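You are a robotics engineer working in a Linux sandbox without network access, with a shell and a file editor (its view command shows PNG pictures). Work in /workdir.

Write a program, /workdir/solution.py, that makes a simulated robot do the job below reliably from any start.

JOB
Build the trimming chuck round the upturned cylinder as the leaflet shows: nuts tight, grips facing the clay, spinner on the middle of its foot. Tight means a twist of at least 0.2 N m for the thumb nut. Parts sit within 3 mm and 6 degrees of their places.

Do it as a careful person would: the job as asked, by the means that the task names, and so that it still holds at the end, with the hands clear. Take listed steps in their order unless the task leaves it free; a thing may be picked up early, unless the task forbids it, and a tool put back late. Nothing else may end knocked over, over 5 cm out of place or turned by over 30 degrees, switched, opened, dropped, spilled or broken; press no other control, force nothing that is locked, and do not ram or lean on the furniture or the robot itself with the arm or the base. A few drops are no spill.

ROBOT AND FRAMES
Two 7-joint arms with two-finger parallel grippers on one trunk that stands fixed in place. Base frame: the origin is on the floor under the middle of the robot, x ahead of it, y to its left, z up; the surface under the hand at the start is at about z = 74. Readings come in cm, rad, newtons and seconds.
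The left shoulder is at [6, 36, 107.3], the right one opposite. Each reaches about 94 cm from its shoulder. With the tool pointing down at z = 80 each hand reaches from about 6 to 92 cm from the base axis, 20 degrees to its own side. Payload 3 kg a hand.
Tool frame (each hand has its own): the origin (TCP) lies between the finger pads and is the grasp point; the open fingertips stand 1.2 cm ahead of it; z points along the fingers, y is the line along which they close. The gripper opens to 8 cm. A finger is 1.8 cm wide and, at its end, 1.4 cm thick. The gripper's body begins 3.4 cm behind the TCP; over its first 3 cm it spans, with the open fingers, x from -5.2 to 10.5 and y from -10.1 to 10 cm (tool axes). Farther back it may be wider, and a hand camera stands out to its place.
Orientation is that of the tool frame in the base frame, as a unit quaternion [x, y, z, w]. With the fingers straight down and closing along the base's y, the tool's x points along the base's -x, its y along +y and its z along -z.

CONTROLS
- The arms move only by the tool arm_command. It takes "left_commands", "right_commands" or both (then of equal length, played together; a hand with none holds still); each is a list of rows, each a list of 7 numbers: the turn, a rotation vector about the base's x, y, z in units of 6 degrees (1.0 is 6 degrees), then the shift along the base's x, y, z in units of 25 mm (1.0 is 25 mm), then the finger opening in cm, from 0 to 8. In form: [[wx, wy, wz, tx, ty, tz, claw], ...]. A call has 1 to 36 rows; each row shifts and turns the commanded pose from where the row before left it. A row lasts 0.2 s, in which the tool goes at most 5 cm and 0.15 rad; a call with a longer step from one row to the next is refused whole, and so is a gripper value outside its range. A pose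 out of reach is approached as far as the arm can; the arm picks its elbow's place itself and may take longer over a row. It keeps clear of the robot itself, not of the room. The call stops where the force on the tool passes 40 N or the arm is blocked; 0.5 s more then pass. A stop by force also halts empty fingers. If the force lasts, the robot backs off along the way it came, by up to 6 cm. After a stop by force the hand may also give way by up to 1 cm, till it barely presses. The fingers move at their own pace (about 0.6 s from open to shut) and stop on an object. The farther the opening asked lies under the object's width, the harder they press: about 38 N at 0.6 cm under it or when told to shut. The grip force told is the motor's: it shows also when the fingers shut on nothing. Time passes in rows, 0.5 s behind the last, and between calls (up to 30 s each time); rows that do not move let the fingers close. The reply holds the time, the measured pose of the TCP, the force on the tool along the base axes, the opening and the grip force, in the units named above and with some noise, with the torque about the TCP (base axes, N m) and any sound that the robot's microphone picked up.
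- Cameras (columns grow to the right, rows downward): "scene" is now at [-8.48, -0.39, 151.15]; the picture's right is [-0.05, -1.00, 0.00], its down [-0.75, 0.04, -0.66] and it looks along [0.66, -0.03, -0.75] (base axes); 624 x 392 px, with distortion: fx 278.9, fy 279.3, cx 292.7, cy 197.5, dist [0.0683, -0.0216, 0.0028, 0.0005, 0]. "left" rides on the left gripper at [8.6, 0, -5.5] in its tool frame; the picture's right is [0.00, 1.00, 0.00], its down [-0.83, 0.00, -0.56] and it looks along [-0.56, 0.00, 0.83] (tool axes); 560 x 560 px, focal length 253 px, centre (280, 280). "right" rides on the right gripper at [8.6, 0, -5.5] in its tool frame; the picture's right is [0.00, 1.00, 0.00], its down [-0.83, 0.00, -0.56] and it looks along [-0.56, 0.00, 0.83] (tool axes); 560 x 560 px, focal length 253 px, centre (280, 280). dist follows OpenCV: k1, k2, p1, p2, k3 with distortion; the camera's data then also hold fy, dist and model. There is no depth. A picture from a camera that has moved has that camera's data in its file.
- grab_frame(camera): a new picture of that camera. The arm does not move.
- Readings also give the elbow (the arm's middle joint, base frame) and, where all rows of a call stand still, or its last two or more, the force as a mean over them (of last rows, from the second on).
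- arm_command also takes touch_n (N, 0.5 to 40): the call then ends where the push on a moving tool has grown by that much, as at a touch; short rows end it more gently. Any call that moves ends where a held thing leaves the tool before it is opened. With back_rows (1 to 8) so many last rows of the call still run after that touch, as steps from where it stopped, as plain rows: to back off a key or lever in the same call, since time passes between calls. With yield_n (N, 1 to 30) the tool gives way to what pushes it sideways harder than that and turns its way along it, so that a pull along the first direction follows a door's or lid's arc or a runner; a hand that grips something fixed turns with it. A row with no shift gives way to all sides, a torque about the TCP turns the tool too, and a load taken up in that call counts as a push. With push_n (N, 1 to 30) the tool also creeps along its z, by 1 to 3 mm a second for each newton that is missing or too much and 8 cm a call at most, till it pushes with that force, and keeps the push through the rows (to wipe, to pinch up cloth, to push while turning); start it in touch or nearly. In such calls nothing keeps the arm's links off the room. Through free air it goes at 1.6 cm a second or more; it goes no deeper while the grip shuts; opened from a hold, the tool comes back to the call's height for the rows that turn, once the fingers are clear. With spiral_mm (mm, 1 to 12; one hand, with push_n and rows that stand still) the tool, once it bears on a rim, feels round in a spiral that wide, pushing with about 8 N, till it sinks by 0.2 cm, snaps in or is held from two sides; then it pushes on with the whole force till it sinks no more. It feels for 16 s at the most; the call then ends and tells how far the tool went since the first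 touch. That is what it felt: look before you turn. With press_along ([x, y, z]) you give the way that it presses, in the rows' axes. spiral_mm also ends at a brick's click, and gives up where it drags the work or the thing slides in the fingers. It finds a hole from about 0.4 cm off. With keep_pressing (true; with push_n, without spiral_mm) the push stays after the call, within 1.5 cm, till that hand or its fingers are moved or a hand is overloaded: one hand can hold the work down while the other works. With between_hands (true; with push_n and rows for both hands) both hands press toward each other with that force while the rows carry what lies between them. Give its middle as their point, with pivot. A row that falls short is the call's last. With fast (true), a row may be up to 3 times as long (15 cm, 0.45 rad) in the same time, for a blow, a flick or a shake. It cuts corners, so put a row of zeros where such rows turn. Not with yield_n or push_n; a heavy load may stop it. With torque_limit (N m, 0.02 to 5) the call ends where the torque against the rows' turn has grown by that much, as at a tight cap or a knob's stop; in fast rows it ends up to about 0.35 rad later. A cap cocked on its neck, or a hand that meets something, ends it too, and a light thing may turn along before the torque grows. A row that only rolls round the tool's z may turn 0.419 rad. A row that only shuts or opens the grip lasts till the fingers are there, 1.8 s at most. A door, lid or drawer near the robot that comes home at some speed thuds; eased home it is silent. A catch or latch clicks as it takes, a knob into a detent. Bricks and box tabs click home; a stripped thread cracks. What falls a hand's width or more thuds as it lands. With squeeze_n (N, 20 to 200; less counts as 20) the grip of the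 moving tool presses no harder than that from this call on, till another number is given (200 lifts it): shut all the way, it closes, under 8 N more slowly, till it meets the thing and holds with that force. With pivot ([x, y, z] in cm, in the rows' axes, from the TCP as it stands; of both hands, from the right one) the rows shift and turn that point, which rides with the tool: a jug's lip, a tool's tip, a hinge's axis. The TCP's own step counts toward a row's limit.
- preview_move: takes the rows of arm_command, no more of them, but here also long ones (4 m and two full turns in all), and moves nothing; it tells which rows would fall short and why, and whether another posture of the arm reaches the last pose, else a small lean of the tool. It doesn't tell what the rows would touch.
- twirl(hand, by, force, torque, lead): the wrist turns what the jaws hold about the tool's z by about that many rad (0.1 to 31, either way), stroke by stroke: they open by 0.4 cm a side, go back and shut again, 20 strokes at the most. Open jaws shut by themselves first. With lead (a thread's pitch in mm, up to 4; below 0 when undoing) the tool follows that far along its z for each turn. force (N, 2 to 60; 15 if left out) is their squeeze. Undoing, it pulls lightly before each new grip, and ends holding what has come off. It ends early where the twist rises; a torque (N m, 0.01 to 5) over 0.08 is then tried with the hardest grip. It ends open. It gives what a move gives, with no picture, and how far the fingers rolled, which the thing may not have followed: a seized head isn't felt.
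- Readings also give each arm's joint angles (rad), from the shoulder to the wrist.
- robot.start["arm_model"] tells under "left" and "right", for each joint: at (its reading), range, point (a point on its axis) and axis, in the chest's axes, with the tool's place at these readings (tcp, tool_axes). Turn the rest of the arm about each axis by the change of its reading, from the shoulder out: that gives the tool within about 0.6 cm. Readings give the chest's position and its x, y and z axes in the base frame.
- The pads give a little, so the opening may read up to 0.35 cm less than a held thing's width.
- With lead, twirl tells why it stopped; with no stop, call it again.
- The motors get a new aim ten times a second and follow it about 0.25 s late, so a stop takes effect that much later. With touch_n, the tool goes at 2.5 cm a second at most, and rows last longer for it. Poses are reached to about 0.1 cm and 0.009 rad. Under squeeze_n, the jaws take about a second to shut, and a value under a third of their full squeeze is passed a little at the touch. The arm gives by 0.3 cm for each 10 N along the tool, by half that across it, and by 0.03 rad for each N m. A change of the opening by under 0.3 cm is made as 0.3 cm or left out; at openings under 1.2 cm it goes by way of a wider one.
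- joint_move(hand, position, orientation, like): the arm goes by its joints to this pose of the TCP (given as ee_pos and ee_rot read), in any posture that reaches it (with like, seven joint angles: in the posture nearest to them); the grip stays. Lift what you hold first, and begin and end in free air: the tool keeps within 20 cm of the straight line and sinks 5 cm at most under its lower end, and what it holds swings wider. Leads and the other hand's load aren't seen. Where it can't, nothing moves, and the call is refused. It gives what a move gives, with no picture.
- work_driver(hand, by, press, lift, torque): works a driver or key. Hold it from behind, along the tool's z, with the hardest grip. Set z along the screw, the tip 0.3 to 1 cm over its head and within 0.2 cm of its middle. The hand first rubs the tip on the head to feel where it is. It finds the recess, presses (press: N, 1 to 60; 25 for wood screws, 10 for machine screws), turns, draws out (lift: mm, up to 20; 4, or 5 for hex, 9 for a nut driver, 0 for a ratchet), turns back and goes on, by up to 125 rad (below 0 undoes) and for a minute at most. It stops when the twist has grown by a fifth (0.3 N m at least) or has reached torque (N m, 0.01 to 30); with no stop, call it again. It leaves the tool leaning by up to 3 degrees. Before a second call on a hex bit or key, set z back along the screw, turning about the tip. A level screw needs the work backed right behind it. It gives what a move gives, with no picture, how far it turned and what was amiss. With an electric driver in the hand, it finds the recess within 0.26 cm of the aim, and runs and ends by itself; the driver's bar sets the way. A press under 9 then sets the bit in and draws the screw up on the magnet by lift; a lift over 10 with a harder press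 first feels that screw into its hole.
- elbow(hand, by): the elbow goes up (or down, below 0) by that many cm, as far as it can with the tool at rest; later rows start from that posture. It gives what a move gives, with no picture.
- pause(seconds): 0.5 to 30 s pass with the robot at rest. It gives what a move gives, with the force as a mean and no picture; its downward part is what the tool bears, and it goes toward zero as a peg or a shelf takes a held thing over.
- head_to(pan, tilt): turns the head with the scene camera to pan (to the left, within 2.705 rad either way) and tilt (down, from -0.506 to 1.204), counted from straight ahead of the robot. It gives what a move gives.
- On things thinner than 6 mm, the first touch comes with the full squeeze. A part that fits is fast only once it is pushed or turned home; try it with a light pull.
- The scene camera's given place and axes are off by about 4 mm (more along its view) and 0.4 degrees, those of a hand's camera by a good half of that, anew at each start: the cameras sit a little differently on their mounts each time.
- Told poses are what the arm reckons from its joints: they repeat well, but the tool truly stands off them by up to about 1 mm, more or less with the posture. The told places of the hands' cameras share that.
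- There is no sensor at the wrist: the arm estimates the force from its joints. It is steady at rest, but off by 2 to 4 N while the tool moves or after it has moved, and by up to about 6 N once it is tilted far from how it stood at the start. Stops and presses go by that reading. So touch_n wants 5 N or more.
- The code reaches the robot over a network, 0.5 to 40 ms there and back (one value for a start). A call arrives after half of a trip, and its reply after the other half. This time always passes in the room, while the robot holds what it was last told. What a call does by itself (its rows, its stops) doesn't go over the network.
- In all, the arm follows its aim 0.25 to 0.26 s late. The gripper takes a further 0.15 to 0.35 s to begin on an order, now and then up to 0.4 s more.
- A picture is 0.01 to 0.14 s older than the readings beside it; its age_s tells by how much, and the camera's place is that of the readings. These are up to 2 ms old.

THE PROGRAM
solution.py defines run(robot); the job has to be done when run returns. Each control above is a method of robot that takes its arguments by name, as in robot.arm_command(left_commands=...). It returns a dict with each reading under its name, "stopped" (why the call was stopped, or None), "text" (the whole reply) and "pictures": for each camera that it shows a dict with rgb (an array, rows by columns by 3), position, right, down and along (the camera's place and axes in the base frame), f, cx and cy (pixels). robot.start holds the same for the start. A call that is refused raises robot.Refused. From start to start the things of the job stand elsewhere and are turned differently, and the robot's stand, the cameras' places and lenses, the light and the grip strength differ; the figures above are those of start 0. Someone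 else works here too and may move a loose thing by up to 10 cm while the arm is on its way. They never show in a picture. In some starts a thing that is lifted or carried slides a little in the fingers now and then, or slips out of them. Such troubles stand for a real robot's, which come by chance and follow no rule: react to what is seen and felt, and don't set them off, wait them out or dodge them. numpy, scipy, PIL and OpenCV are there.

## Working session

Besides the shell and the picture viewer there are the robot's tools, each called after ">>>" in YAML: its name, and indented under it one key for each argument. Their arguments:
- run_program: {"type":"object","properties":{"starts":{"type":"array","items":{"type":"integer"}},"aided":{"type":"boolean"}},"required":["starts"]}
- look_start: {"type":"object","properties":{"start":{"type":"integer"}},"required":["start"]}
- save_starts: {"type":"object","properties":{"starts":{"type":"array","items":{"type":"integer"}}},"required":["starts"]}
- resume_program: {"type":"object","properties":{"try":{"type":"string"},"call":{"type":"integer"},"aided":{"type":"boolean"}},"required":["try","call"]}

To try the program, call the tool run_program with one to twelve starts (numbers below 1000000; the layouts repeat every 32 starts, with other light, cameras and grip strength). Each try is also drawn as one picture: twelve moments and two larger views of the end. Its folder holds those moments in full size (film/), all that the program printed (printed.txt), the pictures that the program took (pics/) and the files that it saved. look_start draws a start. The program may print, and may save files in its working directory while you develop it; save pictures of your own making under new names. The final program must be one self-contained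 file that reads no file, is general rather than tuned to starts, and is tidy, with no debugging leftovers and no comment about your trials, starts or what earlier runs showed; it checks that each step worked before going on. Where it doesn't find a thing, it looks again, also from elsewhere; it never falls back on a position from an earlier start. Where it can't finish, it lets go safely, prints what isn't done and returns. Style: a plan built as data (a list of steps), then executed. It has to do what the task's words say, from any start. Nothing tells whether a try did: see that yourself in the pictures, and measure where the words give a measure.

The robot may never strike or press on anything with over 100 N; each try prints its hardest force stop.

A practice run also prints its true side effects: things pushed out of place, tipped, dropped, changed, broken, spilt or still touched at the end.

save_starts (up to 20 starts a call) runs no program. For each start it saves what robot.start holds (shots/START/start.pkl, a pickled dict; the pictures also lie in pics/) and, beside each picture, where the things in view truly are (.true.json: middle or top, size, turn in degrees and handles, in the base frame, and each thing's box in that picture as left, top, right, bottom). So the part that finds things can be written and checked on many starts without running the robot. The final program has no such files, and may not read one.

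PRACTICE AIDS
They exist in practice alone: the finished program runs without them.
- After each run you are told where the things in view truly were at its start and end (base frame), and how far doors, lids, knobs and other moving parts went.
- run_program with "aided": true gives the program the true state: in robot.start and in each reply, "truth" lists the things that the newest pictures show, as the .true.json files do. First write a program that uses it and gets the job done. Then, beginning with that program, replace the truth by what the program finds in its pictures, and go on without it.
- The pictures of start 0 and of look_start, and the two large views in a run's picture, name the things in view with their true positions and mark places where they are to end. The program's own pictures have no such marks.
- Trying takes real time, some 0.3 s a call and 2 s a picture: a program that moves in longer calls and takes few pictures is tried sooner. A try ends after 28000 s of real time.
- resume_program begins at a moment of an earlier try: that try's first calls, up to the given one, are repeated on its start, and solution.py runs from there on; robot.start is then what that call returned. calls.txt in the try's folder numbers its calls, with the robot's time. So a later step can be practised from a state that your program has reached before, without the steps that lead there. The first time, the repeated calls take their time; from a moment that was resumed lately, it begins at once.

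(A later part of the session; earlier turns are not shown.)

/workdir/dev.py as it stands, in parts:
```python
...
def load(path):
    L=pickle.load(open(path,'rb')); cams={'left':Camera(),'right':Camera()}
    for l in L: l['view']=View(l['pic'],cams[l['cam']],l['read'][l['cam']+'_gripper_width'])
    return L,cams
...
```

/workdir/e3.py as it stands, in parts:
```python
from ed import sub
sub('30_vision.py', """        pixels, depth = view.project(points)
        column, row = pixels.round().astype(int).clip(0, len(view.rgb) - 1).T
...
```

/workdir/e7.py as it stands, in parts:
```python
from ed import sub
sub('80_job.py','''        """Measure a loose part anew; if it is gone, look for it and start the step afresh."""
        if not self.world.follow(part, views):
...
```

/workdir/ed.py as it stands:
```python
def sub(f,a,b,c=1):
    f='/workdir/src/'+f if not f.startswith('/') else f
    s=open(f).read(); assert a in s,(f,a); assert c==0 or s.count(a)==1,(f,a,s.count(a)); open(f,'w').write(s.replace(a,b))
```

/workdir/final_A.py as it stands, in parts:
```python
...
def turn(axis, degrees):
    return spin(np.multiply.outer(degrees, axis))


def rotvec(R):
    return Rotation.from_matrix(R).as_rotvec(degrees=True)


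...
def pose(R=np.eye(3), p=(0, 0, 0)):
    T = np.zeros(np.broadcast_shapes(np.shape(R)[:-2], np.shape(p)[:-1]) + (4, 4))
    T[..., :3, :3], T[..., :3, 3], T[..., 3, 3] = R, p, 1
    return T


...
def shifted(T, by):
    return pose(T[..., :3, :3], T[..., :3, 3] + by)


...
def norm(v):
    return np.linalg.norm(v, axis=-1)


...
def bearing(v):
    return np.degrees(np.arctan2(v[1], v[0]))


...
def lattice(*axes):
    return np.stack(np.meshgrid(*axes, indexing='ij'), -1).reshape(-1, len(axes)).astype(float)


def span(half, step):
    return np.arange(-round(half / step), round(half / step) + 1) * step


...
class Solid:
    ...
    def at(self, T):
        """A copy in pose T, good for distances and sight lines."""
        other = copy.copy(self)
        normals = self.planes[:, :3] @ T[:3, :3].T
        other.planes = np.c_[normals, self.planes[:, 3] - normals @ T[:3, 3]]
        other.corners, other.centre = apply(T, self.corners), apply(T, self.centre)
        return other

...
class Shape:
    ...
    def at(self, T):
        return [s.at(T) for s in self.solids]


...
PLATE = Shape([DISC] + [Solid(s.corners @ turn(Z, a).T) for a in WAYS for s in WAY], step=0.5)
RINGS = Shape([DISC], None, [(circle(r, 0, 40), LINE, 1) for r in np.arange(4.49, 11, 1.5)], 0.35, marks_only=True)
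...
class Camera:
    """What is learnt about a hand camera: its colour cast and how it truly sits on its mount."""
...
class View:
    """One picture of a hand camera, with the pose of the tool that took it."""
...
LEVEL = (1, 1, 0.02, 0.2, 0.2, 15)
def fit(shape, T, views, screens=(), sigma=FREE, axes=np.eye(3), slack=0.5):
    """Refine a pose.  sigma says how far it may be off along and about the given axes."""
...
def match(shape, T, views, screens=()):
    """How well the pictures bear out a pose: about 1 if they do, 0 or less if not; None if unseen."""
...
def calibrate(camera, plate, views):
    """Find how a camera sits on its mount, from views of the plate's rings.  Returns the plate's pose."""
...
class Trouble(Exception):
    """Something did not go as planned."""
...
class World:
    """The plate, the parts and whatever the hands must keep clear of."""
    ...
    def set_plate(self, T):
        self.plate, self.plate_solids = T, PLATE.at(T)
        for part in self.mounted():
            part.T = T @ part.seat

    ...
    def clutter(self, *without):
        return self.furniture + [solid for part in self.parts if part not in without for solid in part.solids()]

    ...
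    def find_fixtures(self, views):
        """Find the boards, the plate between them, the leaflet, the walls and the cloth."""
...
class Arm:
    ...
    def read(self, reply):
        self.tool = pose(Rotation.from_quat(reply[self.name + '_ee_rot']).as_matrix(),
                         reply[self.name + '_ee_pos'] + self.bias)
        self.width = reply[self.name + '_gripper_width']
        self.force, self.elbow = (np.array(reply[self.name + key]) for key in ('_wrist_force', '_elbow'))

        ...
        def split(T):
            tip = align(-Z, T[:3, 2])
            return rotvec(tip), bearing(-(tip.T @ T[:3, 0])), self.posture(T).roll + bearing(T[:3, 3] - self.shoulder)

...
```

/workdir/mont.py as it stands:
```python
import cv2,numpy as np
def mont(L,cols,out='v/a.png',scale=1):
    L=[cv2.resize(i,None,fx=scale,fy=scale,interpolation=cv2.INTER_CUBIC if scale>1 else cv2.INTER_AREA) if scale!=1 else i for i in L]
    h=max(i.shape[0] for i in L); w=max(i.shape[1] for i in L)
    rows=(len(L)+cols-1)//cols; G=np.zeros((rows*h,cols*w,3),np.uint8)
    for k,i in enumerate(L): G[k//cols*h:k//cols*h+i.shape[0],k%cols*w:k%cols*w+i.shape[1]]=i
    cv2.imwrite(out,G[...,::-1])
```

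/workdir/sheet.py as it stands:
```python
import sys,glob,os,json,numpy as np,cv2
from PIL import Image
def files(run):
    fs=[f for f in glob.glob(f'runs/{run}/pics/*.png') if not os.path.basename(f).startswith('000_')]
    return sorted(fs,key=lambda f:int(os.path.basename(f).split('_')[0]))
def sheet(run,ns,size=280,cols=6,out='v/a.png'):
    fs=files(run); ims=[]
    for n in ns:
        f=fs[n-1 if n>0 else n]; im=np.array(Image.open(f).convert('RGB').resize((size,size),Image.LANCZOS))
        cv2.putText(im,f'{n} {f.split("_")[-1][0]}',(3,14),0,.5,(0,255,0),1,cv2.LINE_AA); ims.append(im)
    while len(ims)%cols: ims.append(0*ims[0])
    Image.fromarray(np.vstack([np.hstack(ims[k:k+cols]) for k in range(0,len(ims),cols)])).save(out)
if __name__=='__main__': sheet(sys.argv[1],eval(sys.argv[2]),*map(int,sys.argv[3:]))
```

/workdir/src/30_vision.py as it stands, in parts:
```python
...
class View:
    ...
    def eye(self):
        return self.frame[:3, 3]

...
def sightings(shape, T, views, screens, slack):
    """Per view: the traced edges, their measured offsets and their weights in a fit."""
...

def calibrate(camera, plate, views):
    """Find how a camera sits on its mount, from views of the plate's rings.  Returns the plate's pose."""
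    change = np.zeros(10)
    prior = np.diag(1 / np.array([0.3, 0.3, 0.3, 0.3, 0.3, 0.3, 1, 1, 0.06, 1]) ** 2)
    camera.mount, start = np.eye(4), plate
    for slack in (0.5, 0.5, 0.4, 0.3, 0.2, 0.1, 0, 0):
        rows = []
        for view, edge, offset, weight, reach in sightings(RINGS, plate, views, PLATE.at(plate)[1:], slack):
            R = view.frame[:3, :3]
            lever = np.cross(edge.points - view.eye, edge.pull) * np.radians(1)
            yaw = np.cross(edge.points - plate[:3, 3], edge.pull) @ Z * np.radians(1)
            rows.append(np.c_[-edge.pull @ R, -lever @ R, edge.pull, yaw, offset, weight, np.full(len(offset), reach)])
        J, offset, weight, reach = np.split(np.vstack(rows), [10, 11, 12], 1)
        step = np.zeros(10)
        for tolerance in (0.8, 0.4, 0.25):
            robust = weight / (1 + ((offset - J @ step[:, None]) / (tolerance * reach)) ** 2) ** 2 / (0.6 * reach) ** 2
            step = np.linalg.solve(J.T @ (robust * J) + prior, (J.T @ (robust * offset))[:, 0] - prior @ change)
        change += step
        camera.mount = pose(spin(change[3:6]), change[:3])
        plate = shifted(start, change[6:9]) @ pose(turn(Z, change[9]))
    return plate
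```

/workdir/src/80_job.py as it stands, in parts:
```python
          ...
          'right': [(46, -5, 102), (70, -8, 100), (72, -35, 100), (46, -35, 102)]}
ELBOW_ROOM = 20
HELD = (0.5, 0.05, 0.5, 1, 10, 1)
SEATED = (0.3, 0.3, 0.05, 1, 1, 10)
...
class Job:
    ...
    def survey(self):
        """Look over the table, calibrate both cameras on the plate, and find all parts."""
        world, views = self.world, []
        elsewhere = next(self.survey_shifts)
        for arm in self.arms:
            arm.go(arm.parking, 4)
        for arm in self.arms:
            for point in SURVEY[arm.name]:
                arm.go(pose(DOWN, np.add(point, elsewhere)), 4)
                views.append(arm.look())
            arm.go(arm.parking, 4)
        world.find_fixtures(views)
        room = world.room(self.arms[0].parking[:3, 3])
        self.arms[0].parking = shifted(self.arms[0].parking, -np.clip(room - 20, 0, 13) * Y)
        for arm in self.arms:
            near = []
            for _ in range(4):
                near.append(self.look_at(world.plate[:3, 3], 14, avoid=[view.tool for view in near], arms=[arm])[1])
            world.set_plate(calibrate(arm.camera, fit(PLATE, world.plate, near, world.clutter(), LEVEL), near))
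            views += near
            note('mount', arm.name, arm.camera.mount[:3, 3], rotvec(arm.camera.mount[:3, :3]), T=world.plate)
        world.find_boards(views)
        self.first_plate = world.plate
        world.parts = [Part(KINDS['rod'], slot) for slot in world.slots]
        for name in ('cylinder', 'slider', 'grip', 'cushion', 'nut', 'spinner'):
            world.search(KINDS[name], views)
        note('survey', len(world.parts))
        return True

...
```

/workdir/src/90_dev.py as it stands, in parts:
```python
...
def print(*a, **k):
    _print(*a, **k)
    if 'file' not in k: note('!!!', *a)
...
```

View /workdir/v/a.png

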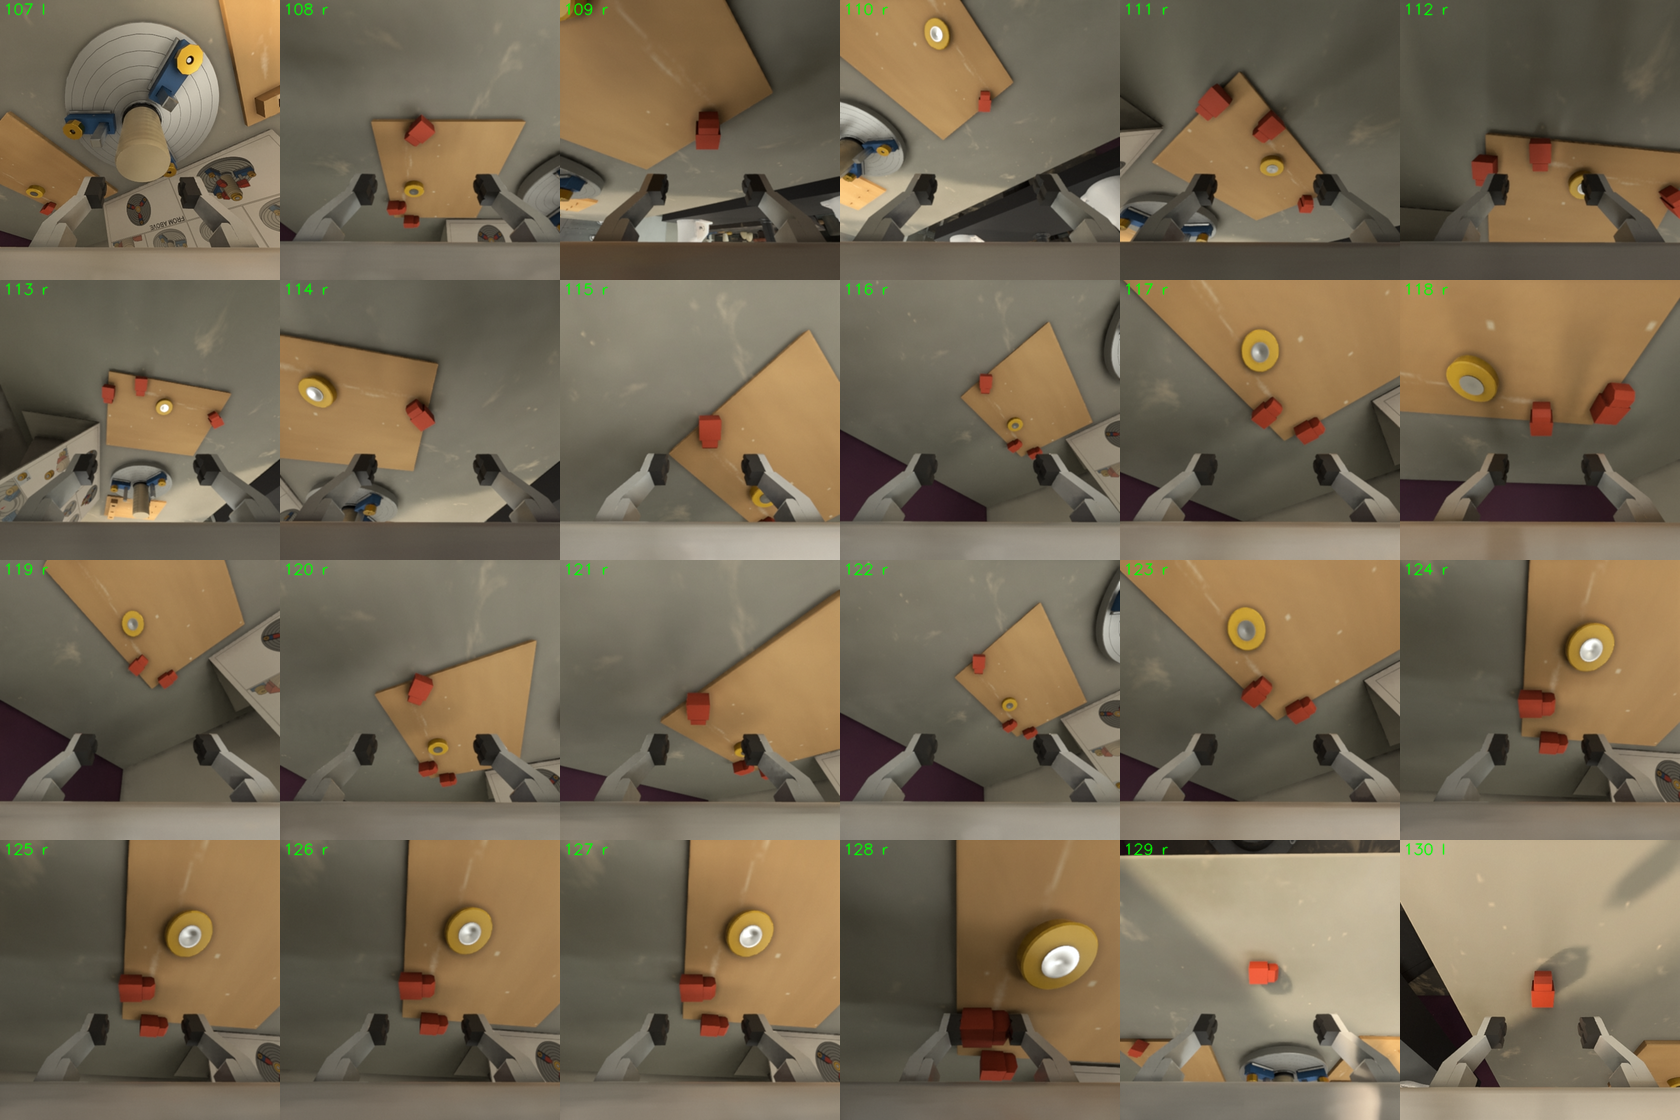

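```bash
cd /workdir; cat >> dev.py <<'E'
def final_pics(run):
    """views of a run of the final build, by number (fingers taken as open)"""
    import sheet
    from PIL import Image
    fs=sheet.files(run); cams={'left':Camera(),'right':Camera()}
    def view(n,width=8):
        f=fs[n-1 if n>0 else n]; d=json.load(open(f[:-3]+'json')); d['rgb']=np.array(Image.open(f).convert('RGB'))
        return View(d,cams[f.split('_')[-1][:-4]],width)
    view.count,view.cams=len(fs),cams
    return view
def replay(run,say=print):
    V=final_pics(run); views=[V(k) for k in range(1,17)]; w=World(); w.find_fixtures(views[:8]); say('coarse',w.plate[:3,3],round(bearing(w.plate[:,0]),1))
    for h,near in (('right',views[8:12]),('left',views[12:16])):
        T=fit(PLATE,w.plate,near,w.clutter(),LEVEL); P=calibrate(V.cams[h],T,near); w.set_plate(P); m=V.cams[h].mount
        say(h,'fit',T[:3,3],'cal',P[:3,3],round(bearing(P[:,0]),1),'mount',m[:3,3],rotvec(m[:3,:3]),'rings',np.array([match(RINGS,P,[v],PLATE.at(P)[1:]) or -1 for v in near]),'plate',round(match(PLATE,P,near,w.clutter()),2))
    return w,V,views
E
cat > /tmp/q.py <<'E'
exec(open('dev.py').read())
for s in (118,121,111):
    print(s); w,V,views=replay(f'040_start{s}')
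E
python3 /tmp/q.py
```

```text
118
coarse [70.95  9.62 76.2 ] -4.7
right fit [71.05  9.68 76.17] cal [71.02  9.92 76.17] -4.1 mount [0.25 0.03 0.08] [ 0.12 -0.07 -0.01] rings [ 0.47 -0.24 -0.21 -0.28] plate -0.02
left fit [71.05  9.51 76.14] cal [71.13  9.23 76.15] -4.1 mount [-0.16 -0.14  0.08] [-0.33 -0.07 -0.03] rings [0.57 0.49 0.53 0.56] plate 0.48
121
coarse [63.88  7.36 76.14] -2.3
right fit [63.94  7.46 76.12] cal [63.79  7.51 76.13] -3.2 mount [ 0.36 -0.41  0.02] [-0.03  0.17 -0.03] rings [0.54 0.59 0.59 0.57] plate 0.52
left fit [63.89  7.54 76.1 ] cal [63.89  7.48 76.1 ] -3.0 mount [-0.04 -0.05  0.05] [-0.04 -0.05 -0.04] rings [0.6  0.59 0.61 0.57] plate 0.68
111
coarse [72.76  1.7  76.18] -3.1
right fit [72.81  1.58 76.17] cal [72.96  1.37 76.17] -2.2 mount [-0.32  0.12  0.2 ] [-0.03  0.08  0.15] rings [0.49 0.47 0.38 0.44] plate 0.37
left fit [73.09  1.33 76.13] cal [73.05  1.3  76.13] -2.0 mount [-0.05 -0.03  0.1 ] [ 0.08 -0.1  -0.1 ] rings [0.57 0.55 0.58 0.54] plate 0.65
```

```bash
cd /workdir; for d in runs/*; do n=$(ls $d/pics 2>/dev/null | grep -c png); echo -n "${d#runs/}:$n "; done; df -h . | tail -1
```

```text
002_start1:3 003_start0:11 004_start0:27 005_start2:23 006_start2:23 007_start2:15 008_start2:7 009_start2:19 010_start2:15 011_start2:8 012_start0:46 012_start1:46 012_start3:46 012_start4:46 012_start5:46 012_start7:46 013_start15:22 013_start6:22 014_start15:47 014_start6:50 015_start6:12 016_start6:23 017_start6:7 018_start10:69 018_start13:101 018_start2:117 018_start3:124 018_start4:99 018_start6:88 018_start7:102 018_start9:186 019_start10:3 020_start13:91 020_start3:100 020_start7:111 020_start9:196 021_start13:25 021_start14:26 021_start15:28 022_start13:28 022_start14:26 022_start7:28 023_start16:70 023_start17:119 023_start18:122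 023_start19:132 024_start15:28 024_start16:31 024_start7:28 025_start20:117 025_start21:129 025_start22:126 025_start23:119 025_start24:115 025_start25:120 025_start26:121 025_start27:61 025_start28:118 025_start29:129 025_start30:131 025_start31:124 026_start11:50 026_start12:44 026_start5:58 026_start6:48 027_start11:1 028_start33:140 028_start35:112 028_start36:122 028_start39:131 028_start41:123 028_start43:115 028_start44:118 028_start45:151 028_start46:117 028_start47:135 028_start48:131 028_start59:162 029_start35:46 029_start43:40 029_start45:41 029_start59:54 030_start64:107 030_start65:118 030_start66:119 030_start67:115 030_start68:131 030_start69:117 030_start70:115 030_start71:129 030_start72:112 030_start73:134 030_start77:124 030_start91:148 031_start123:36 031_start155:29 031_start187:29 031_start219:31 032_start74:124 032_start75:122 032_start76:121 032_start78:74 032_start79:132 032_start80:139 032_start81:120 032_start82:123 032_start83:131 032_start84:115 032_start85:130 032_start86:117 033_start78:1 034_start108:113 034_start109:119 034_start110:127 034_start87:131 034_start88:141 034_start89:110 034_start90:258 034_start92:113 034_start93:117 034_start94:133 034_start95:119 034_start99:128 035_start90:3 036_start90:2 037_start90:2 038_start70:128 038_start90:100 038_start93:96 038_start95:126 039_start100:123 039_start101:115 039_start102:123 039_start103:125 039_start104:109 039_start105:128 039_start106:108 039_start107:122 039_start122:121 039_start96:118 039_start97:150 039_start98:117 040_start111:122 040_start112:131 040_start113:122 040_start114:149 040_start115:131 040_start116:114 040_start117:119 040_start118:216 040_start119:155 040_start120:129 040_start121:118 040_start124:114 /dev/vda        252G   17G   65G  21% /
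```

```bash
cd /workdir; mkdir -p cal; cat > k1.py <<'E'
import os; os.environ['OMP_NUM_THREADS']=os.environ['OPENBLAS_NUM_THREADS']='1'
exec(open('dev.py').read()); cv2.setNumThreads(1)
runs=sorted(os.path.basename(r) for p in ('025','028','030','032','034','039','040') for r in glob.glob(f'runs/{p}_*'))
for run in runs[int(sys.argv[1])::2]:
    t=time.time(); V=final_pics(run); views=[V(k) for k in range(1,17)]; w=World(); w.find_fixtures(views[:8])
    pickle.dump((w.plate,w.clutter()),open(f'cal/{run}.pkl','wb')); out=[]
    for h,near in (('right',views[8:12]),('left',views[12:16])):
        t1=time.time(); T=fit(PLATE,w.plate,near,w.clutter(),LEVEL); P=calibrate(V.cams[h],T,near); w.set_plate(P); m=V.cams[h].mount
        out+=[h[0],m[:3,3],np.array([match(RINGS,P,[v],PLATE.at(P)[1:]) or -1 for v in near])]
    print(run,*out,f'{time.time()-t1:.1f}',flush=True)
E
(python3 k1.py 0 > /tmp/k0.txt 2>&1 &  python3 k1.py 1 > /tmp/k1.txt 2>&1; wait); sort /tmp/k0.txt /tmp/k1.txt | sed 's/  */ /g; s/\[ /[/g; s/_start/_/'
```

```text
025_20 r [0.15 -0.35 0.36] [0.51 0.52 0.53 0.52] l [-0.15 -0.2 -0.07] [0.51 0.54 0.5 0.51] 0.2
025_21 r [-0.11 -0.1 0.13] [0.58 0.6 0.58 0.58] l [-0.08 -0.09 0.4 ] [0.42 0.51 0.53 0.48] 0.3
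025_22 r [-0.24 -0.12 0.25] [0.48 0.51 0.57 0.53] l [0.12 -0.13 0.15] [0.55 0.53 0.52 0.53] 0.2
025_23 r [0.27 -0.05 0.11] [0.58 0.59 0.59 0.55] l [0.07 -0.03 0.23] [0.51 0.5 0.52 0.56] 0.2
025_24 r [-0.13 -0.06 0.25] [0.53 0.54 0.54 0.53] l [-0.01 0.08 0.48] [0.61 0.61 0.61 0.62] 0.2
025_25 r [0.12 0.08 0.54] [0.41 0.45 0.55 0.53] l [0.03 -0.12 0.19] [0.56 0.54 0.52 0.53] 0.2
025_26 r [0.06 -0.05 0.04] [0.58 0.57 0.57 0.58] l [-0.19 -0.27 -0.26] [0.59 0.59 0.59 0.59] 0.2
025_27 r [-0.05 -0.1 0.48] [0.57 0.52 0.6 0.61] l [-0.16 0.12 -0.03] [0.55 0.55 0.58 0.59] 0.2
025_28 r [0.21 -0.04 -0.12] [0.59 0.59 0.58 0.58] l [0.04 0.15 0.33] [0.58 0.57 0.57 0.59] 0.2
025_29 r [-0.11 -0.11 0.28] [0.59 0.53 0.5 0.56] l [0.08 -0.06 -0.23] [0.54 0.52 0.56 0.56] 0.3
025_30 r [-0.24 -0.12 -0.06] [0.61 0.59 0.6 0.61] l [0.1 -0.03 0.12] [0.58 0.57 0.57 0.59] 0.2
025_31 r [0.03 -0.08 -0.22] [0.59 0.58 0.59 0.58] l [-0.06 -0.09 0.5 ] [0.55 0.55 0.55 0.53] 0.3
028_33 r [-0.09 -0.02 0.18] [0.58 0.6 0.59 0.57] l [-0.09 -0.04 0.27] [0.58 0.56 0.58 0.54] 0.2
028_35 r [-0.13 -0.14 -0.04] [0.49 0.52 0.55 0.55] l [0.09 0.03 -0.12] [0.6 0.59 0.58 0.6 ] 0.2
028_36 r [0.04 -0.17 -0.28] [0.56 0.54 0.55 0.54] l [0.12 0.08 -0.06] [0.59 0.58 0.55 0.58] 0.2
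028_39 r [-0.05 -0.28 0.07] [0.56 0.58 0.58 0.58] l [-0.22 -0.06 0.13] [0.54 0.49 0.52 0.53] 0.2
028_41 r [-0.1 -0.24 -0.28] [0.43 0.49 0.54 0.54] l [0.09 -0.14 0.38] [0.57 0.56 0.56 0.57] 0.2
028_43 r [-0.37 -0.12 0.2 ] [0.4 0.52 0.59 0.58] l [-0.04 0.02 0.12] [0.58 0.56 0.57 0.59] 0.2
028_44 r [-0.21 -0.03 -0.17] [0.49 0.52 0.52 0.5 ] l [-0.01 -0.22 -0.01] [0.54 0.54 0.56 0.56] 0.2
028_45 r [-0.03 -0.2 -0.26] [0.57 0.56 0.58 0.57] l [0.2 -0.12 -0.04] [0.54 0.48 0.52 0.56] 0.2
028_46 r [-0.14 -0.06 0.26] [0.51 0.53 0.57 0.56] l [0.2 -0.22 -0.17] [0.58 0.48 0.56 0.6 ] 0.2
028_47 r [0.06 0.05 0.03] [0.55 0.58 0.59 0.56] l [0.02 -0.38 0.34] [0.58 0.59 0.56 0.6 ] 0.2
028_48 r [-0.23 0.21 0.49] [0.54 0.56 0.58 0.56] l [-0.37 -0.08 0.44] [0.49 0.52 0.57 0.54] 0.2
028_59 r [0.05 -0.08 0.13] [0.55 0.56 0.56 0.58] l [0.05 0.11 0.36] [0.54 0.54 0.57 0.57] 0.2
030_64 r [-0.26 -0.04 0.21] [0.52 0.51 0.54 0.55] l [-0.11 -0.06 0.11] [0.53 0.52 0.49 0.51] 0.2
030_65 r [-0.06 -0.13 0.11] [0.59 0.6 0.57 0.57] l [-0.18 0.11 0.14] [0.59 0.52 0.56 0.6 ] 0.2
030_66 r [-0.2 -0.22 -0.04] [0.55 0.53 0.57 0.53] l [0.05 0.16 0.05] [0.6 0.57 0.5 0.56] 0.2
030_67 r [0.05 -0.15 0.2 ] [0.6 0.57 0.61 0.62] l [-0.16 0.08 -0.02] [0.61 0.59 0.6 0.61] 0.2
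030_68 r [0.05 0.01 0.06] [0.58 0.59 0.51 0.54] l [-0.16 -0.09 -0.1 ] [0.55 0.53 0.54 0.57] 0.2
030_69 r [0.11 -0.13 0.34] [0.55 0.54 0.55 0.48] l [-0.17 0.09 -0.05] [0.45 0.52 0.52 0.51] 0.2
030_70 r [-0.1 -0.05 0.03] [0.49 0.37 0.54 0.51] l [0.11 0.21 0.12] [0.55 0.57 0.55 0.55] 0.2
030_71 r [0.02 -0.07 0.15] [0.56 0.59 0.57 0.56] l [-0.07 -0.22 -0.22] [0.53 0.48 0.51 0.55] 0.2
030_72 r [-0.1 0.02 0.23] [0.55 0.53 0.57 0.57] l [0.17 0.11 0.01] [0.57 0.57 0.57 0.58] 0.2
030_73 r [-0.18 -0.02 -0.36] [0.48 0.49 0.54 0.54] l [-0.18 -0.05 -0.05] [0.37 0.49 0.5 0.51] 0.2
030_77 r [0.19 0.19 0.05] [0.57 0.57 0.53 0.57] l [0.06 -0.17 0.02] [0.54 0.55 0.54 0.54] 0.2
030_91 r [0.12 -0.22 0.03] [0.55 0.54 0.59 0.58] l [0.07 -0.04 0.1 ] [0.56 0.56 0.52 0.54] 0.2
032_74 r [-0.24 0.04 -0.18] [0.51 0.52 0.48 0.48] l [-0.15 -0.04 -0.14] [0.6 0.6 0.56 0.58] 0.2
032_75 r [-0.11 0.03 0.33] [0.37 0.55 0.57 0.41] l [-0.17 0.09 0.13] [0.55 0.48 0.47 0.55] 0.2
032_76 r [-0.18 0.06 -0.02] [0.61 0.59 0.57 0.59] l [0.09 -0.12 -0.01] [0.53 0.51 0.57 0.58] 0.2
032_78 r [-0.05 -0.17 0.19] [0.56 0.57 0.55 0.57] l [0.01 -0.08 -0.24] [0.58 0.56 0.56 0.58] 0.3
032_79 r [-0.13 -0.03 0.17] [0.58 0.59 0.56 0.56] l [-0.24 0.33 0.09] [0.51 0.51 0.49 0.51] 0.2
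032_80 r [0.27 -0.2 -0.14] [0.55 0.58 0.61 0.57] l [-0.11 0.21 0.33] [0.53 0.52 0.55 0.56] 0.2
032_81 r [-0.06 0.16 0.2 ] [0.56 0.59 0.58 0.53] l [0.07 -0.21 0.23] [0.57 0.58 0.56 0.55] 0.2
032_82 r [-0.13 -0.17 0.16] [0.58 0.59 0.57 0.57] l [0.04 0.13 0.26] [0.51 0.48 0.52 0.53] 0.2
032_83 r [-0.22 -0.12 -0.12] [0.58 0.58 0.56 0.57] l [-0.09 -0.2 -0.25] [0.59 0.58 0.57 0.58] 0.2
032_84 r [0.06 -0.06 0.64] [0.54 0.57 0.57 0.57] l [-0.09 -0.04 0.35] [0.44 0.51 0.56 0.56] 0.2
032_85 r [0.05 0. 0.44] [0.48 0.49 0.57 0.52] l [0.07 -0.11 0.43] [0.58 0.58 0.59 0.57] 0.2
032_86 r [-0.05 0.16 -0.08] [0.48 0.48 0.5 0.52] l [-0.02 -0.04 -0.29] [0.6 0.6 0.61 0.6 ] 0.2
034_108 r [0.03 -0.11 -0.68] [0.6 0.6 0.6 0.59] l [0.06 -0.13 0.07] [0.58 0.56 0.56 0.55] 0.2
034_109 r [-0.32 -0.16 0.27] [0.51 0.56 0.4 0.4 ] l [-0.12 -0.22 0.45] [0.22 0.5 0.59 0.54] 0.2
034_110 r [0. 0.1 -0.03] [0.55 0.54 0.59 0.6 ] l [0.02 -0.01 0.36] [0.52 0.51 0.49 0.49] 0.2
034_87 r [0.08 -0.07 -0.12] [0.6 0.59 0.59 0.58] l [-0.11 -0.04 0.37] [0.61 0.59 0.59 0.61] 0.2
034_88 r [-0.08 -0.08 -0.22] [0.6 0.59 0.6 0.6 ] l [-0.15 -0.04 0.04] [0.58 0.56 0.56 0.58] 0.2
034_89 r [-0.15 0.08 0.19] [0.52 0.53 0.52 0.5 ] l [-0.03 -0.1 0.4 ] [0.49 0.49 0.51 0.52] 0.2
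034_90 r [-0.11 -0.09 -0.01] [0.44 0.54 0.58 0.56] l [0.12 -0.1 0.14] [0.56 0.56 0.5 0.52] 0.2
034_92 r [0.02 -0.14 -0.29] [0.58 0.54 0.52 0.57] l [0.08 -0.05 0.22] [0.59 0.6 0.58 0.48] 0.2
034_93 r [0.02 0.14 -0.09] [0.56 0.57 0.52 0.57] l [0.05 -0.33 -0.01] [0.47 0.45 0.51 0.48] 0.2
034_94 r [0.19 -0.03 0.14] [0.51 0.59 0.59 0.59] l [-0.13 0.01 0.1 ] [0.56 0.54 0.53 0.52] 0.2
034_95 r [-0.07 -0.15 0.12] [0.49 0.57 0.58 0.48] l [0.07 0.08 -0.22] [0.57 0.59 0.58 0.54] 0.2
034_99 r [0.02 -0.07 0.29] [0.53 -0.09 0.58 0.58] l [0.05 0.08 0.2 ] [0.58 0.57 0.52 0.59] 0.2
039_100 r [0.07 -0.02 0.06] [0.56 0.57 0.52 0.53] l [0.26 0.15 0.33] [0.57 0.55 0.5 0.59] 0.2
039_101 r [-0.02 -0.05 -0.08] [0.48 0.55 0.52 0.42] l [0.08 -0.04 -0.06] [0.53 0.54 0.51 0.54] 0.2
039_102 r [-0.2 0.14 -0.48] [0.57 0.57 0.56 0.55] l [-0.37 -0.11 -0.21] [0.58 0.58 0.57 0.56] 0.2
039_103 r [-0.16 0.1 0.25] [0.57 0.28 0.55 0.56] l [0.01 -0.07 0.31] [0.45 0.57 0.57 0.49] 0.2
039_104 r [-0.02 -0.13 -0. ] [0.6 0.6 0.59 0.58] l [0.01 -0.09 -0.24] [0.59 0.58 0.56 0.57] 0.2
039_105 r [-0.17 -0.21 0.1 ] [0.48 0.52 0.54 0.54] l [0.01 -0.08 -0.03] [0.59 0.57 0.58 0.59] 0.2
039_106 r [0.08 0.15 0.51] [0.56 0.59 0.55 0.48] l [-0.11 -0.14 0.25] [0.52 0.51 0.56 0.52] 0.2
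039_107 r [-0.45 0.05 -0.09] [0.55 0.56 0.56 0.57] l [0.14 -0.02 0.19] [0.6 0.6 0.59 0.6 ] 0.2
039_122 r [-0.07 0.02 -0.03] [0.54 0.57 0.56 0.53] l [-0.17 0.16 0.14] [0.6 0.57 0.56 0.58] 0.2
039_96 r [-0.03 0.24 0.39] [0.6 0.61 0.6 0.6 ] l [0.07 0.06 0.27] [0.57 0.55 0.52 0.56] 0.2
039_97 r [-0.08 0.16 0.38] [0.52 0.56 0.54 0.52] l [0.15 0.07 0.25] [0.57 0.56 0.54 0.53] 0.2
039_98 r [-0.01 -0.31 -0.18] [0.55 0.57 0.58 0.56] l [0.14 0.29 -0.12] [0.59 0.56 0.55 0.58] 0.2
040_111 r [-0.32 0.12 0.2 ] [0.49 0.47 0.38 0.44] l [-0.05 -0.03 0.1 ] [0.57 0.55 0.58 0.54] 0.2
040_112 r [0.17 -0.02 0.23] [0.58 0.57 0.61 0.6 ] l [0.02 -0.25 -0.21] [0.58 0.57 0.6 0.61] 0.2
040_113 r [0.35 -0.26 0.14] [0.49 0.58 0.57 0.48] l [0.05 -0.07 0.4 ] [0.54 0.53 0.5 0.53] 0.2
040_114 r [0.05 0.03 -0.26] [0.57 0.56 0.48 0.53] l [0.12 -0.16 0.22] [0.54 0.54 0.56 0.54] 0.2
040_115 r [0.31 -0.08 -0.02] [0.54 0.57 0.56 0.55] l [0.01 -0.12 0.14] [0.5 0.56 0.59 0.58] 0.2
040_116 r [0.04 -0.23 -0.17] [0.49 0.5 0.54 0.54] l [-0.06 -0.09 0.3 ] [0.56 0.53 0.52 0.56] 0.2
040_117 r [-0.14 0.24 -0.32] [0.57 0.59 0.58 0.57] l [0.07 -0.05 0.33] [0.37 0.61 0.62 0.6 ] 0.2
040_118 r [0.25 0.03 0.08] [0.47 -0.24 -0.21 -0.28] l [-0.16 -0.14 0.08] [0.57 0.49 0.53 0.56] 0.2
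040_119 r [-0.09 -0.12 0.49] [0.6 0.6 0.61 0.6 ] l [0.03 0.09 0.17] [0.45 0.52 0.55 0.56] 0.2
040_120 r [0.08 0.04 0.5 ] [0.6 0.6 0.58 0.59] l [-0.04 0.01 0.02] [0.57 0.57 0.57 0.57] 0.2
040_121 r [0.36 -0.41 0.02] [0.54 0.59 0.59 0.57] l [-0.04 -0.05 0.05] [0.6 0.59 0.61 0.57] 0.2
040_124 r [0.04 -0.35 -0.52] [0.56 0.55 0.52 0.53] l [0.15 0.27 0.21] [0.43 0.48 0.47 0.48] 0.2
```

```bash
cd /workdir; cat > e8.py <<'E'
from ed import sub
sub('30_vision.py','''def calibrate(camera, plate, views):
    """Find how a camera sits on its mount, from views of the plate's rings.  Returns the plate's pose."""
    change = np.zeros(10)
    prior = np.diag(1 / np.array([0.3, 0.3, 0.3, 0.3, 0.3, 0.3, 1, 1, 0.06, 1]) ** 2)
    camera.mount, start = np.eye(4), plate
''','''def calibrate(camera, offset, plate, views, screens):
    """Fit a camera's seat on its mount, beginning at some offset, and the plate to views of its rings.

    Returns (match, the camera's mount, the plate's pose).
    """
    change, camera.mount = np.r_[offset, np.zeros(7)], pose(p=offset)
    prior = np.diag(1 / np.array([0.3, 0.3, 0.3, 0.3, 0.3, 0.3, 1, 1, 0.06, 1]) ** 2)
    start = plate = fit(PLATE, plate, views, screens, LEVEL)
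''')
sub('30_vision.py','''        for view, edge, offset, weight, reach in sightings(RINGS, plate, views, PLATE.at(plate)[1:], slack):
            R = view.frame''','''        for view, edge, offset, weight, reach in sightings(RINGS, plate, views, PLATE.at(plate)[1:], slack):
            R = view.frame''')
sub('30_vision.py','def calibrate(camera, offset, plate, views, screens):','def calibrate(camera, guess, plate, views, screens):')
sub('30_vision.py','change, camera.mount = np.r_[offset, np.zeros(7)], pose(p=offset)','change, camera.mount = np.r_[guess, np.zeros(7)], pose(p=guess)')
sub('30_vision.py',"Fit a camera's seat on its mount, beginning at some offset, and the plate to views of its rings.","Fit how a camera sits on its mount, from a guess of its shift, to views of the plate's rings.")
sub('30_vision.py','''        plate = shifted(start, change[6:9]) @ pose(turn(Z, change[9]))
    return plate
''','''        plate = shifted(start, change[6:9]) @ pose(turn(Z, change[9]))
    return match(RINGS, plate, views, PLATE.at(plate)[1:]) or -1, camera.mount, plate
''')
sub('80_job.py','''            world.set_plate(calibrate(arm.camera, fit(PLATE, world.plate, near, world.clutter(), LEVEL), near))
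''','''            good, arm.camera.mount, plate = max((calibrate(arm.camera, guess, world.plate, near, world.clutter())
                                                 for guess in MOUNT_GUESSES), key=first)
            if good < 0.3:
                raise Trouble(f'the {arm.name} camera does not see the rings on the plate as it should')
            world.set_plate(plate)
''')
sub('80_job.py','''ELBOW_ROOM = 20
''','''MOUNT_GUESSES = lattice(span(0.4, 0.4), span(0.4, 0.4), [0])
ELBOW_ROOM = 20
''')
E
python3 e8.py; cat > k2.py <<'E'
import os; os.environ['OMP_NUM_THREADS']=os.environ['OPENBLAS_NUM_THREADS']='1'
exec(open('dev.py').read()); cv2.setNumThreads(1)
runs=sorted(os.path.basename(r)[:-4] for r in glob.glob('cal/*.pkl'))
for run in runs[int(sys.argv[1])::2]:
    V=final_pics(run); views=[V(k) for k in range(1,17)]; plate,clutter=pickle.load(open(f'cal/{run}.pkl','rb')); out=[]
    for h,near in (('right',views[8:12]),('left',views[12:16])):
        t=time.time(); F=[calibrate(V.cams[h],g,plate,near,clutter) for g in MOUNT_GUESSES]; good,m,plate=max(F,key=first)
        out+=[h[0],f'{good:.2f}/{F[4][0]:.2f}',sum(f[0]>good-.05 for f in F),m[:3,3],f'd{norm(m[:3,3]-F[4][1][:3,3]):.2f}']
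    print(run,*out,f'{time.time()-t:.1f}',flush=True)
E
(python3 k2.py 0 > /tmp/k0.txt 2>&1 &  python3 k2.py 1 > /tmp/k1.txt 2>&1; wait); sort /tmp/k0.txt /tmp/k1.txt | sed 's/  */ /g; s/\[ /[/g; s/_start/_/' > /tmp/k.txt; wc -l /tmp/k.txt; grep -E 'd0\.(0[3-9]|[1-9])|d[1-9]| 0\.[0-4][0-9]/| [0-4] \[|Error' /tmp/k.txt; head -3 /tmp/k.txt
```

```text
84 /tmp/k.txt
025_20 r 0.53/0.52 8 [0.26 -0.33 0.36] d0.11 l 0.59/0.54 5 [-0.11 -0.2 -0.04] d0.08 2.2
025_21 r 0.59/0.59 9 [-0.11 -0.1 0.13] d0.00 l 0.49/0.49 9 [-0.07 -0.1 0.41] d0.02 1.7
025_22 r 0.54/0.53 9 [-0.21 -0.09 0.24] d0.04 l 0.58/0.56 9 [0.09 -0.07 0.12] d0.05 1.8
025_23 r 0.60/0.58 8 [0.27 -0.12 0.16] d0.09 l 0.53/0.53 8 [0.09 -0.07 0.31] d0.03 1.7
025_25 r 0.59/0.49 8 [0.04 -0.01 0.49] d0.13 l 0.55/0.55 9 [0.07 -0.1 0.19] d0.01 2.2
025_26 r 0.58/0.58 9 [0.06 -0.05 0.04] d0.00 l 0.60/0.59 8 [-0.17 -0.3 -0.23] d0.05 1.6
025_27 r 0.58/0.58 8 [-0.1 -0.16 0.57] d0.11 l 0.56/0.56 8 [-0.15 0.08 0.03] d0.00 1.8
025_29 r 0.56/0.54 9 [-0.13 -0.03 0.26] d0.09 l 0.56/0.56 9 [0.08 -0.07 -0.28] d0.03 1.7
025_31 r 0.60/0.58 9 [0.02 -0.08 -0.21] d0.02 l 0.56/0.55 9 [-0.03 -0.13 0.56] d0.06 1.9
028_33 r 0.59/0.59 7 [-0.09 -0.02 0.18] d0.00 l 0.57/0.56 8 [-0.1 -0.03 0.25] d0.03 1.8
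028_35 r 0.53/0.53 8 [-0.09 -0.12 -0.02] d0.04 l 0.59/0.59 8 [0.09 0.03 -0.11] d0.00 1.8
028_36 r 0.55/0.55 7 [0.05 -0.18 -0.23] d0.05 l 0.60/0.60 8 [0.1 0.05 -0.03] d0.00 1.7
028_39 r 0.59/0.57 5 [-0.07 -0.29 0.12] d0.06 l 0.54/0.54 8 [-0.2 -0.11 0.2 ] d0.02 1.8
028_41 r 0.52/0.50 8 [-0.1 -0.21 -0.28] d0.02 l 0.56/0.56 9 [0.09 -0.17 0.41] d0.04 1.8
028_43 r 0.55/0.52 9 [-0.32 -0.17 0.19] d0.07 l 0.58/0.57 9 [-0.05 0.03 0.11] d0.01 1.8
028_44 r 0.52/0.51 7 [-0.19 -0.06 -0.15] d0.05 l 0.58/0.58 8 [-0.04 -0.21 -0. ] d0.04 1.7
028_45 r 0.59/0.57 8 [-0.05 -0.18 -0.26] d0.03 l 0.54/0.53 8 [0.21 -0.14 -0.01] d0.03 1.8
028_46 r 0.55/0.54 7 [-0.05 -0.08 0.23] d0.09 l 0.56/0.56 8 [0.19 -0.24 -0.17] d0.03 1.7
028_47 r 0.57/0.57 8 [0.06 0.05 0.03] d0.00 l 0.60/0.58 6 [0.04 -0.37 0.36] d0.04 1.7
028_48 r 0.57/0.56 6 [-0.13 0.22 0.47] d0.10 l 0.53/0.53 8 [-0.29 -0.03 0.39] d0.11 1.7
028_59 r 0.57/0.56 7 [0.06 0.01 0.09] d0.10 l 0.56/0.55 9 [0.04 0.13 0.33] d0.01 1.7
030_64 r 0.54/0.53 8 [-0.28 -0.1 0.23] d0.07 l 0.57/0.55 9 [-0.06 -0.09 0.17] d0.02 1.7
030_66 r 0.55/0.54 8 [-0.21 -0.28 -0.01] d0.07 l 0.58/0.56 9 [-0.01 0.14 0.04] d0.07 1.6
030_68 r 0.56/0.56 9 [0.05 0.01 0.06] d0.00 l 0.55/0.55 9 [-0.16 -0.12 -0.06] d0.05 1.7
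030_69 r 0.54/0.53 9 [0.12 -0.16 0.38] d0.05 l 0.52/0.52 8 [-0.2 0.06 -0.01] d0.02 1.7
030_70 r 0.50/0.48 7 [-0.08 -0.05 0.02] d0.02 l 0.56/0.52 8 [0.12 0.22 0.1 ] d0.05 1.7
030_71 r 0.59/0.57 9 [-0.02 -0.07 0.16] d0.04 l 0.56/0.53 8 [-0.04 -0.21 -0.21] d0.02 1.7
030_72 r 0.58/0.56 5 [-0.11 0.05 0.22] d0.04 l 0.61/0.61 8 [0.17 0.07 -0.03] d0.02 1.7
030_73 r 0.52/0.52 9 [-0.17 -0. -0.37] d0.02 l 0.47/0.47 9 [-0.18 -0.05 -0.05] d0.01 1.7
030_77 r 0.58/0.56 9 [0.18 0.19 0. ] d0.04 l 0.59/0.58 9 [0.04 -0.17 -0.01] d0.04 1.7
030_91 r 0.57/0.57 9 [0.12 -0.18 0.03] d0.05 l 0.54/0.54 9 [0.07 -0.03 0.07] d0.02 1.8
032_75 r 0.51/0.48 8 [-0.23 0. 0.28] d0.13 l 0.51/0.50 8 [-0.17 0.12 0.07] d0.06 1.8
032_76 r 0.59/0.59 7 [-0.17 0.06 -0.03] d0.01 l 0.55/0.55 9 [0.1 -0.14 -0. ] d0.03 1.8
032_78 r 0.58/0.56 8 [-0.04 -0.11 0.19] d0.05 l 0.57/0.57 9 [0.01 -0.07 -0.25] d0.00 1.7
032_80 r 0.59/0.58 6 [0.14 -0.11 -0.13] d0.16 l 0.57/0.56 6 [-0.25 0.2 0.29] d0.07 1.7
032_81 r 0.57/0.57 8 [-0.06 0.17 0.17] d0.03 l 0.58/0.58 8 [0.04 -0.19 0.21] d0.00 1.6
032_82 r 0.58/0.58 6 [-0.13 -0.17 0.16] d0.00 l 0.51/0.51 7 [0.04 0.17 0.2 ] d0.07 1.7
032_84 r 0.58/0.56 9 [0.02 0.04 0.67] d0.11 l 0.55/0.54 9 [-0.12 -0.11 0.36] d0.02 1.8
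032_85 r 0.61/0.51 6 [-0.03 -0.01 0.42] d0.08 l 0.60/0.60 9 [0.09 -0.1 0.39] d0.02 1.7
034_108 r 0.60/0.60 4 [0.03 -0.11 -0.68] d0.00 l 0.57/0.56 9 [0.06 -0.19 0.12] d0.08 1.8
034_109 r 0.51/0.47 7 [-0.2 -0.11 0.24] d0.13 l 0.48/0.48 8 [-0.18 -0.07 0.42] d0.01 1.9
034_110 r 0.57/0.57 6 [0. 0.1 -0.03] d0.00 l 0.55/0.50 9 [-0.04 -0.01 0.4 ] d0.07 1.9
034_88 r 0.60/0.60 9 [-0.07 -0.1 -0.2 ] d0.03 l 0.58/0.57 8 [-0.14 -0.06 0.07] d0.03 1.9
034_89 r 0.53/0.52 5 [-0.16 0.14 0.14] d0.08 l 0.53/0.53 9 [-0. -0.07 0.37] d0.03 1.9
034_90 r 0.54/0.53 9 [-0.08 -0.03 -0.01] d0.07 l 0.58/0.55 8 [0.09 -0.18 0.18] d0.09 1.9
034_92 r 0.56/0.55 8 [0.03 -0.16 -0.26] d0.04 l 0.58/0.54 9 [0.06 -0.03 0.26] d0.07 1.7
034_93 r 0.59/0.56 9 [0.01 0.15 -0.16] d0.08 l 0.56/0.54 8 [0.09 -0.28 -0. ] d0.06 1.7
034_94 r 0.58/0.57 9 [0.17 -0.01 0.16] d0.03 l 0.58/0.54 9 [-0.08 0. 0.09] d0.06 1.7
034_95 r 0.53/0.53 9 [-0.07 -0.15 0.12] d0.00 l 0.58/0.57 9 [0.04 0.12 -0.3 ] d0.09 1.8
034_99 r 0.41/0.41 9 [0.02 -0.07 0.29] d0.00 l 0.57/0.56 9 [0.04 0.08 0.2 ] d0.01 1.7
039_100 r 0.57/0.54 6 [0.06 -0.02 0.04] d0.02 l 0.58/0.58 8 [0.24 0.18 0.34] d0.03 1.7
039_101 r 0.54/0.49 9 [0.07 -0. -0.1 ] d0.11 l 0.58/0.57 8 [0.08 -0.11 -0.02] d0.07 1.8
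039_103 r 0.51/0.49 7 [-0.19 0.07 0.27] d0.05 l 0.53/0.49 9 [0.02 -0.11 0.37] d0.08 1.7
039_104 r 0.59/0.59 9 [-0.01 -0.11 -0.02] d0.03 l 0.58/0.58 9 [0.02 -0.08 -0.29] d0.03 1.8
039_105 r 0.57/0.52 6 [-0.11 -0.33 0.07] d0.14 l 0.59/0.59 8 [-0. -0.07 -0.07] d0.05 1.6
039_106 r 0.58/0.55 7 [-0.02 0.17 0.51] d0.10 l 0.55/0.54 7 [-0.07 -0.14 0.25] d0.05 1.7
039_107 r 0.56/0.56 8 [-0.46 0.07 -0.08] d0.02 l 0.61/0.60 8 [0.13 -0.05 0.19] d0.03 1.6
039_96 r 0.61/0.60 6 [-0.02 0.23 0.41] d0.03 l 0.59/0.57 9 [0.05 0.03 0.27] d0.03 1.7
039_97 r 0.55/0.54 7 [-0.11 0.18 0.39] d0.04 l 0.55/0.52 9 [0.13 0.08 0.27] d0.06 1.6
039_98 r 0.58/0.56 7 [-0.03 -0.3 -0.18] d0.02 l 0.59/0.58 8 [0.16 0.31 -0.14] d0.03 1.6
040_111 r 0.50/0.44 5 [-0.28 0.08 0.18] d0.06 l 0.59/0.59 8 [-0.06 -0.06 0.07] d0.00 1.7
040_112 r 0.59/0.59 9 [0.14 -0.01 0.2 ] d0.04 l 0.59/0.59 8 [-0.04 -0.25 -0.24] d0.00 1.6
040_113 r 0.57/0.53 7 [0.3 -0.32 0.09] d0.09 l 0.58/0.58 9 [0.03 -0.02 0.37] d0.04 1.7
040_114 r 0.55/0.53 9 [0.12 0.06 -0.28] d0.08 l 0.57/0.56 8 [0.09 -0.15 0.21] d0.05 1.6
040_115 r 0.58/0.56 5 [0.31 -0.13 -0.03] d0.05 l 0.56/0.55 9 [0.01 -0.12 0.13] d0.01 1.6
040_116 r 0.55/0.52 8 [0.08 -0.13 -0.18] d0.10 l 0.58/0.56 9 [-0.06 -0.04 0.27] d0.02 1.6
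040_117 r 0.59/0.58 8 [-0.14 0.24 -0.37] d0.05 l 0.55/0.55 8 [0.1 0. 0.26] d0.00 1.7
040_118 r 0.49/-0.07 2 [-0.41 0.2 -0. ] d0.69 l 0.58/0.54 9 [-0.16 -0.09 0.01] d0.05 1.6
040_119 r 0.61/0.60 8 [-0.1 -0.14 0.52] d0.04 l 0.54/0.52 9 [0.03 0.11 0.12] d0.08 1.7
040_120 r 0.61/0.59 9 [0.04 0.01 0.53] d0.06 l 0.58/0.58 9 [-0.03 -0.02 0.01] d0.02 1.6
040_121 r 0.58/0.57 5 [0.37 -0.45 0.04] d0.05 l 0.60/0.60 9 [-0.06 -0.06 0.08] d0.00 1.7
040_124 r 0.55/0.54 4 [0.06 -0.34 -0.48] d0.04 l 0.52/0.47 6 [0.12 0.21 0.22] d0.05 1.8
025_20 r 0.53/0.52 8 [0.26 -0.33 0.36] d0.11 l 0.59/0.54 5 [-0.11 -0.2 -0.04] d0.08 2.2
025_21 r 0.59/0.59 9 [-0.11 -0.1 0.13] d0.00 l 0.49/0.49 9 [-0.07 -0.1 0.41] d0.02 1.7
025_22 r 0.54/0.53 9 [-0.21 -0.09 0.24] d0.04 l 0.58/0.56 9 [0.09 -0.07 0.12] d0.05 1.8
```

```bash
cd /workdir; grep -n -i 'stop\|force\| N' runs/040_start121/calls.txt | head -20; tail -3 runs/040_start121/calls.txt; awk '/grab_frame/{n++; if(n>80) printf "%d:c%d:%ds ", n,$1,$2}' runs/040_start121/calls.txt;  python3 sheet.py 040_start121 'range(86,116)' 280 6
```

```text
805 1457.7 s arm_command
806 1459.6 s arm_command
807 1460.6 s arm_command
81:c589:1138s 82:c591:1140s 83:c593:1142s 84:c603:1154s 85:c609:1162s 86:c619:1174s 87:c622:1178s 88:c625:1183s 89:c627:1187s 90:c631:1192s 91:c633:1196s 92:c635:1199s 93:c645:1211s 94:c653:1221s 95:c668:1250s 96:c672:1256s 97:c674:1258s 98:c683:1270s 99:c688:1277s 100:c703:1306s 101:c705:1309s 102:c707:1312s 103:c709:1315s 104:c719:1326s 105:c731:1346s 106:c735:1354s 107:c742:1364s 108:c748:1375s 109:c763:1403s 110:c765:1406s 111:c767:1408s 112:c777:1420s 113:c781:1425s 114:c792:1440s 115:c804:1454s 
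```

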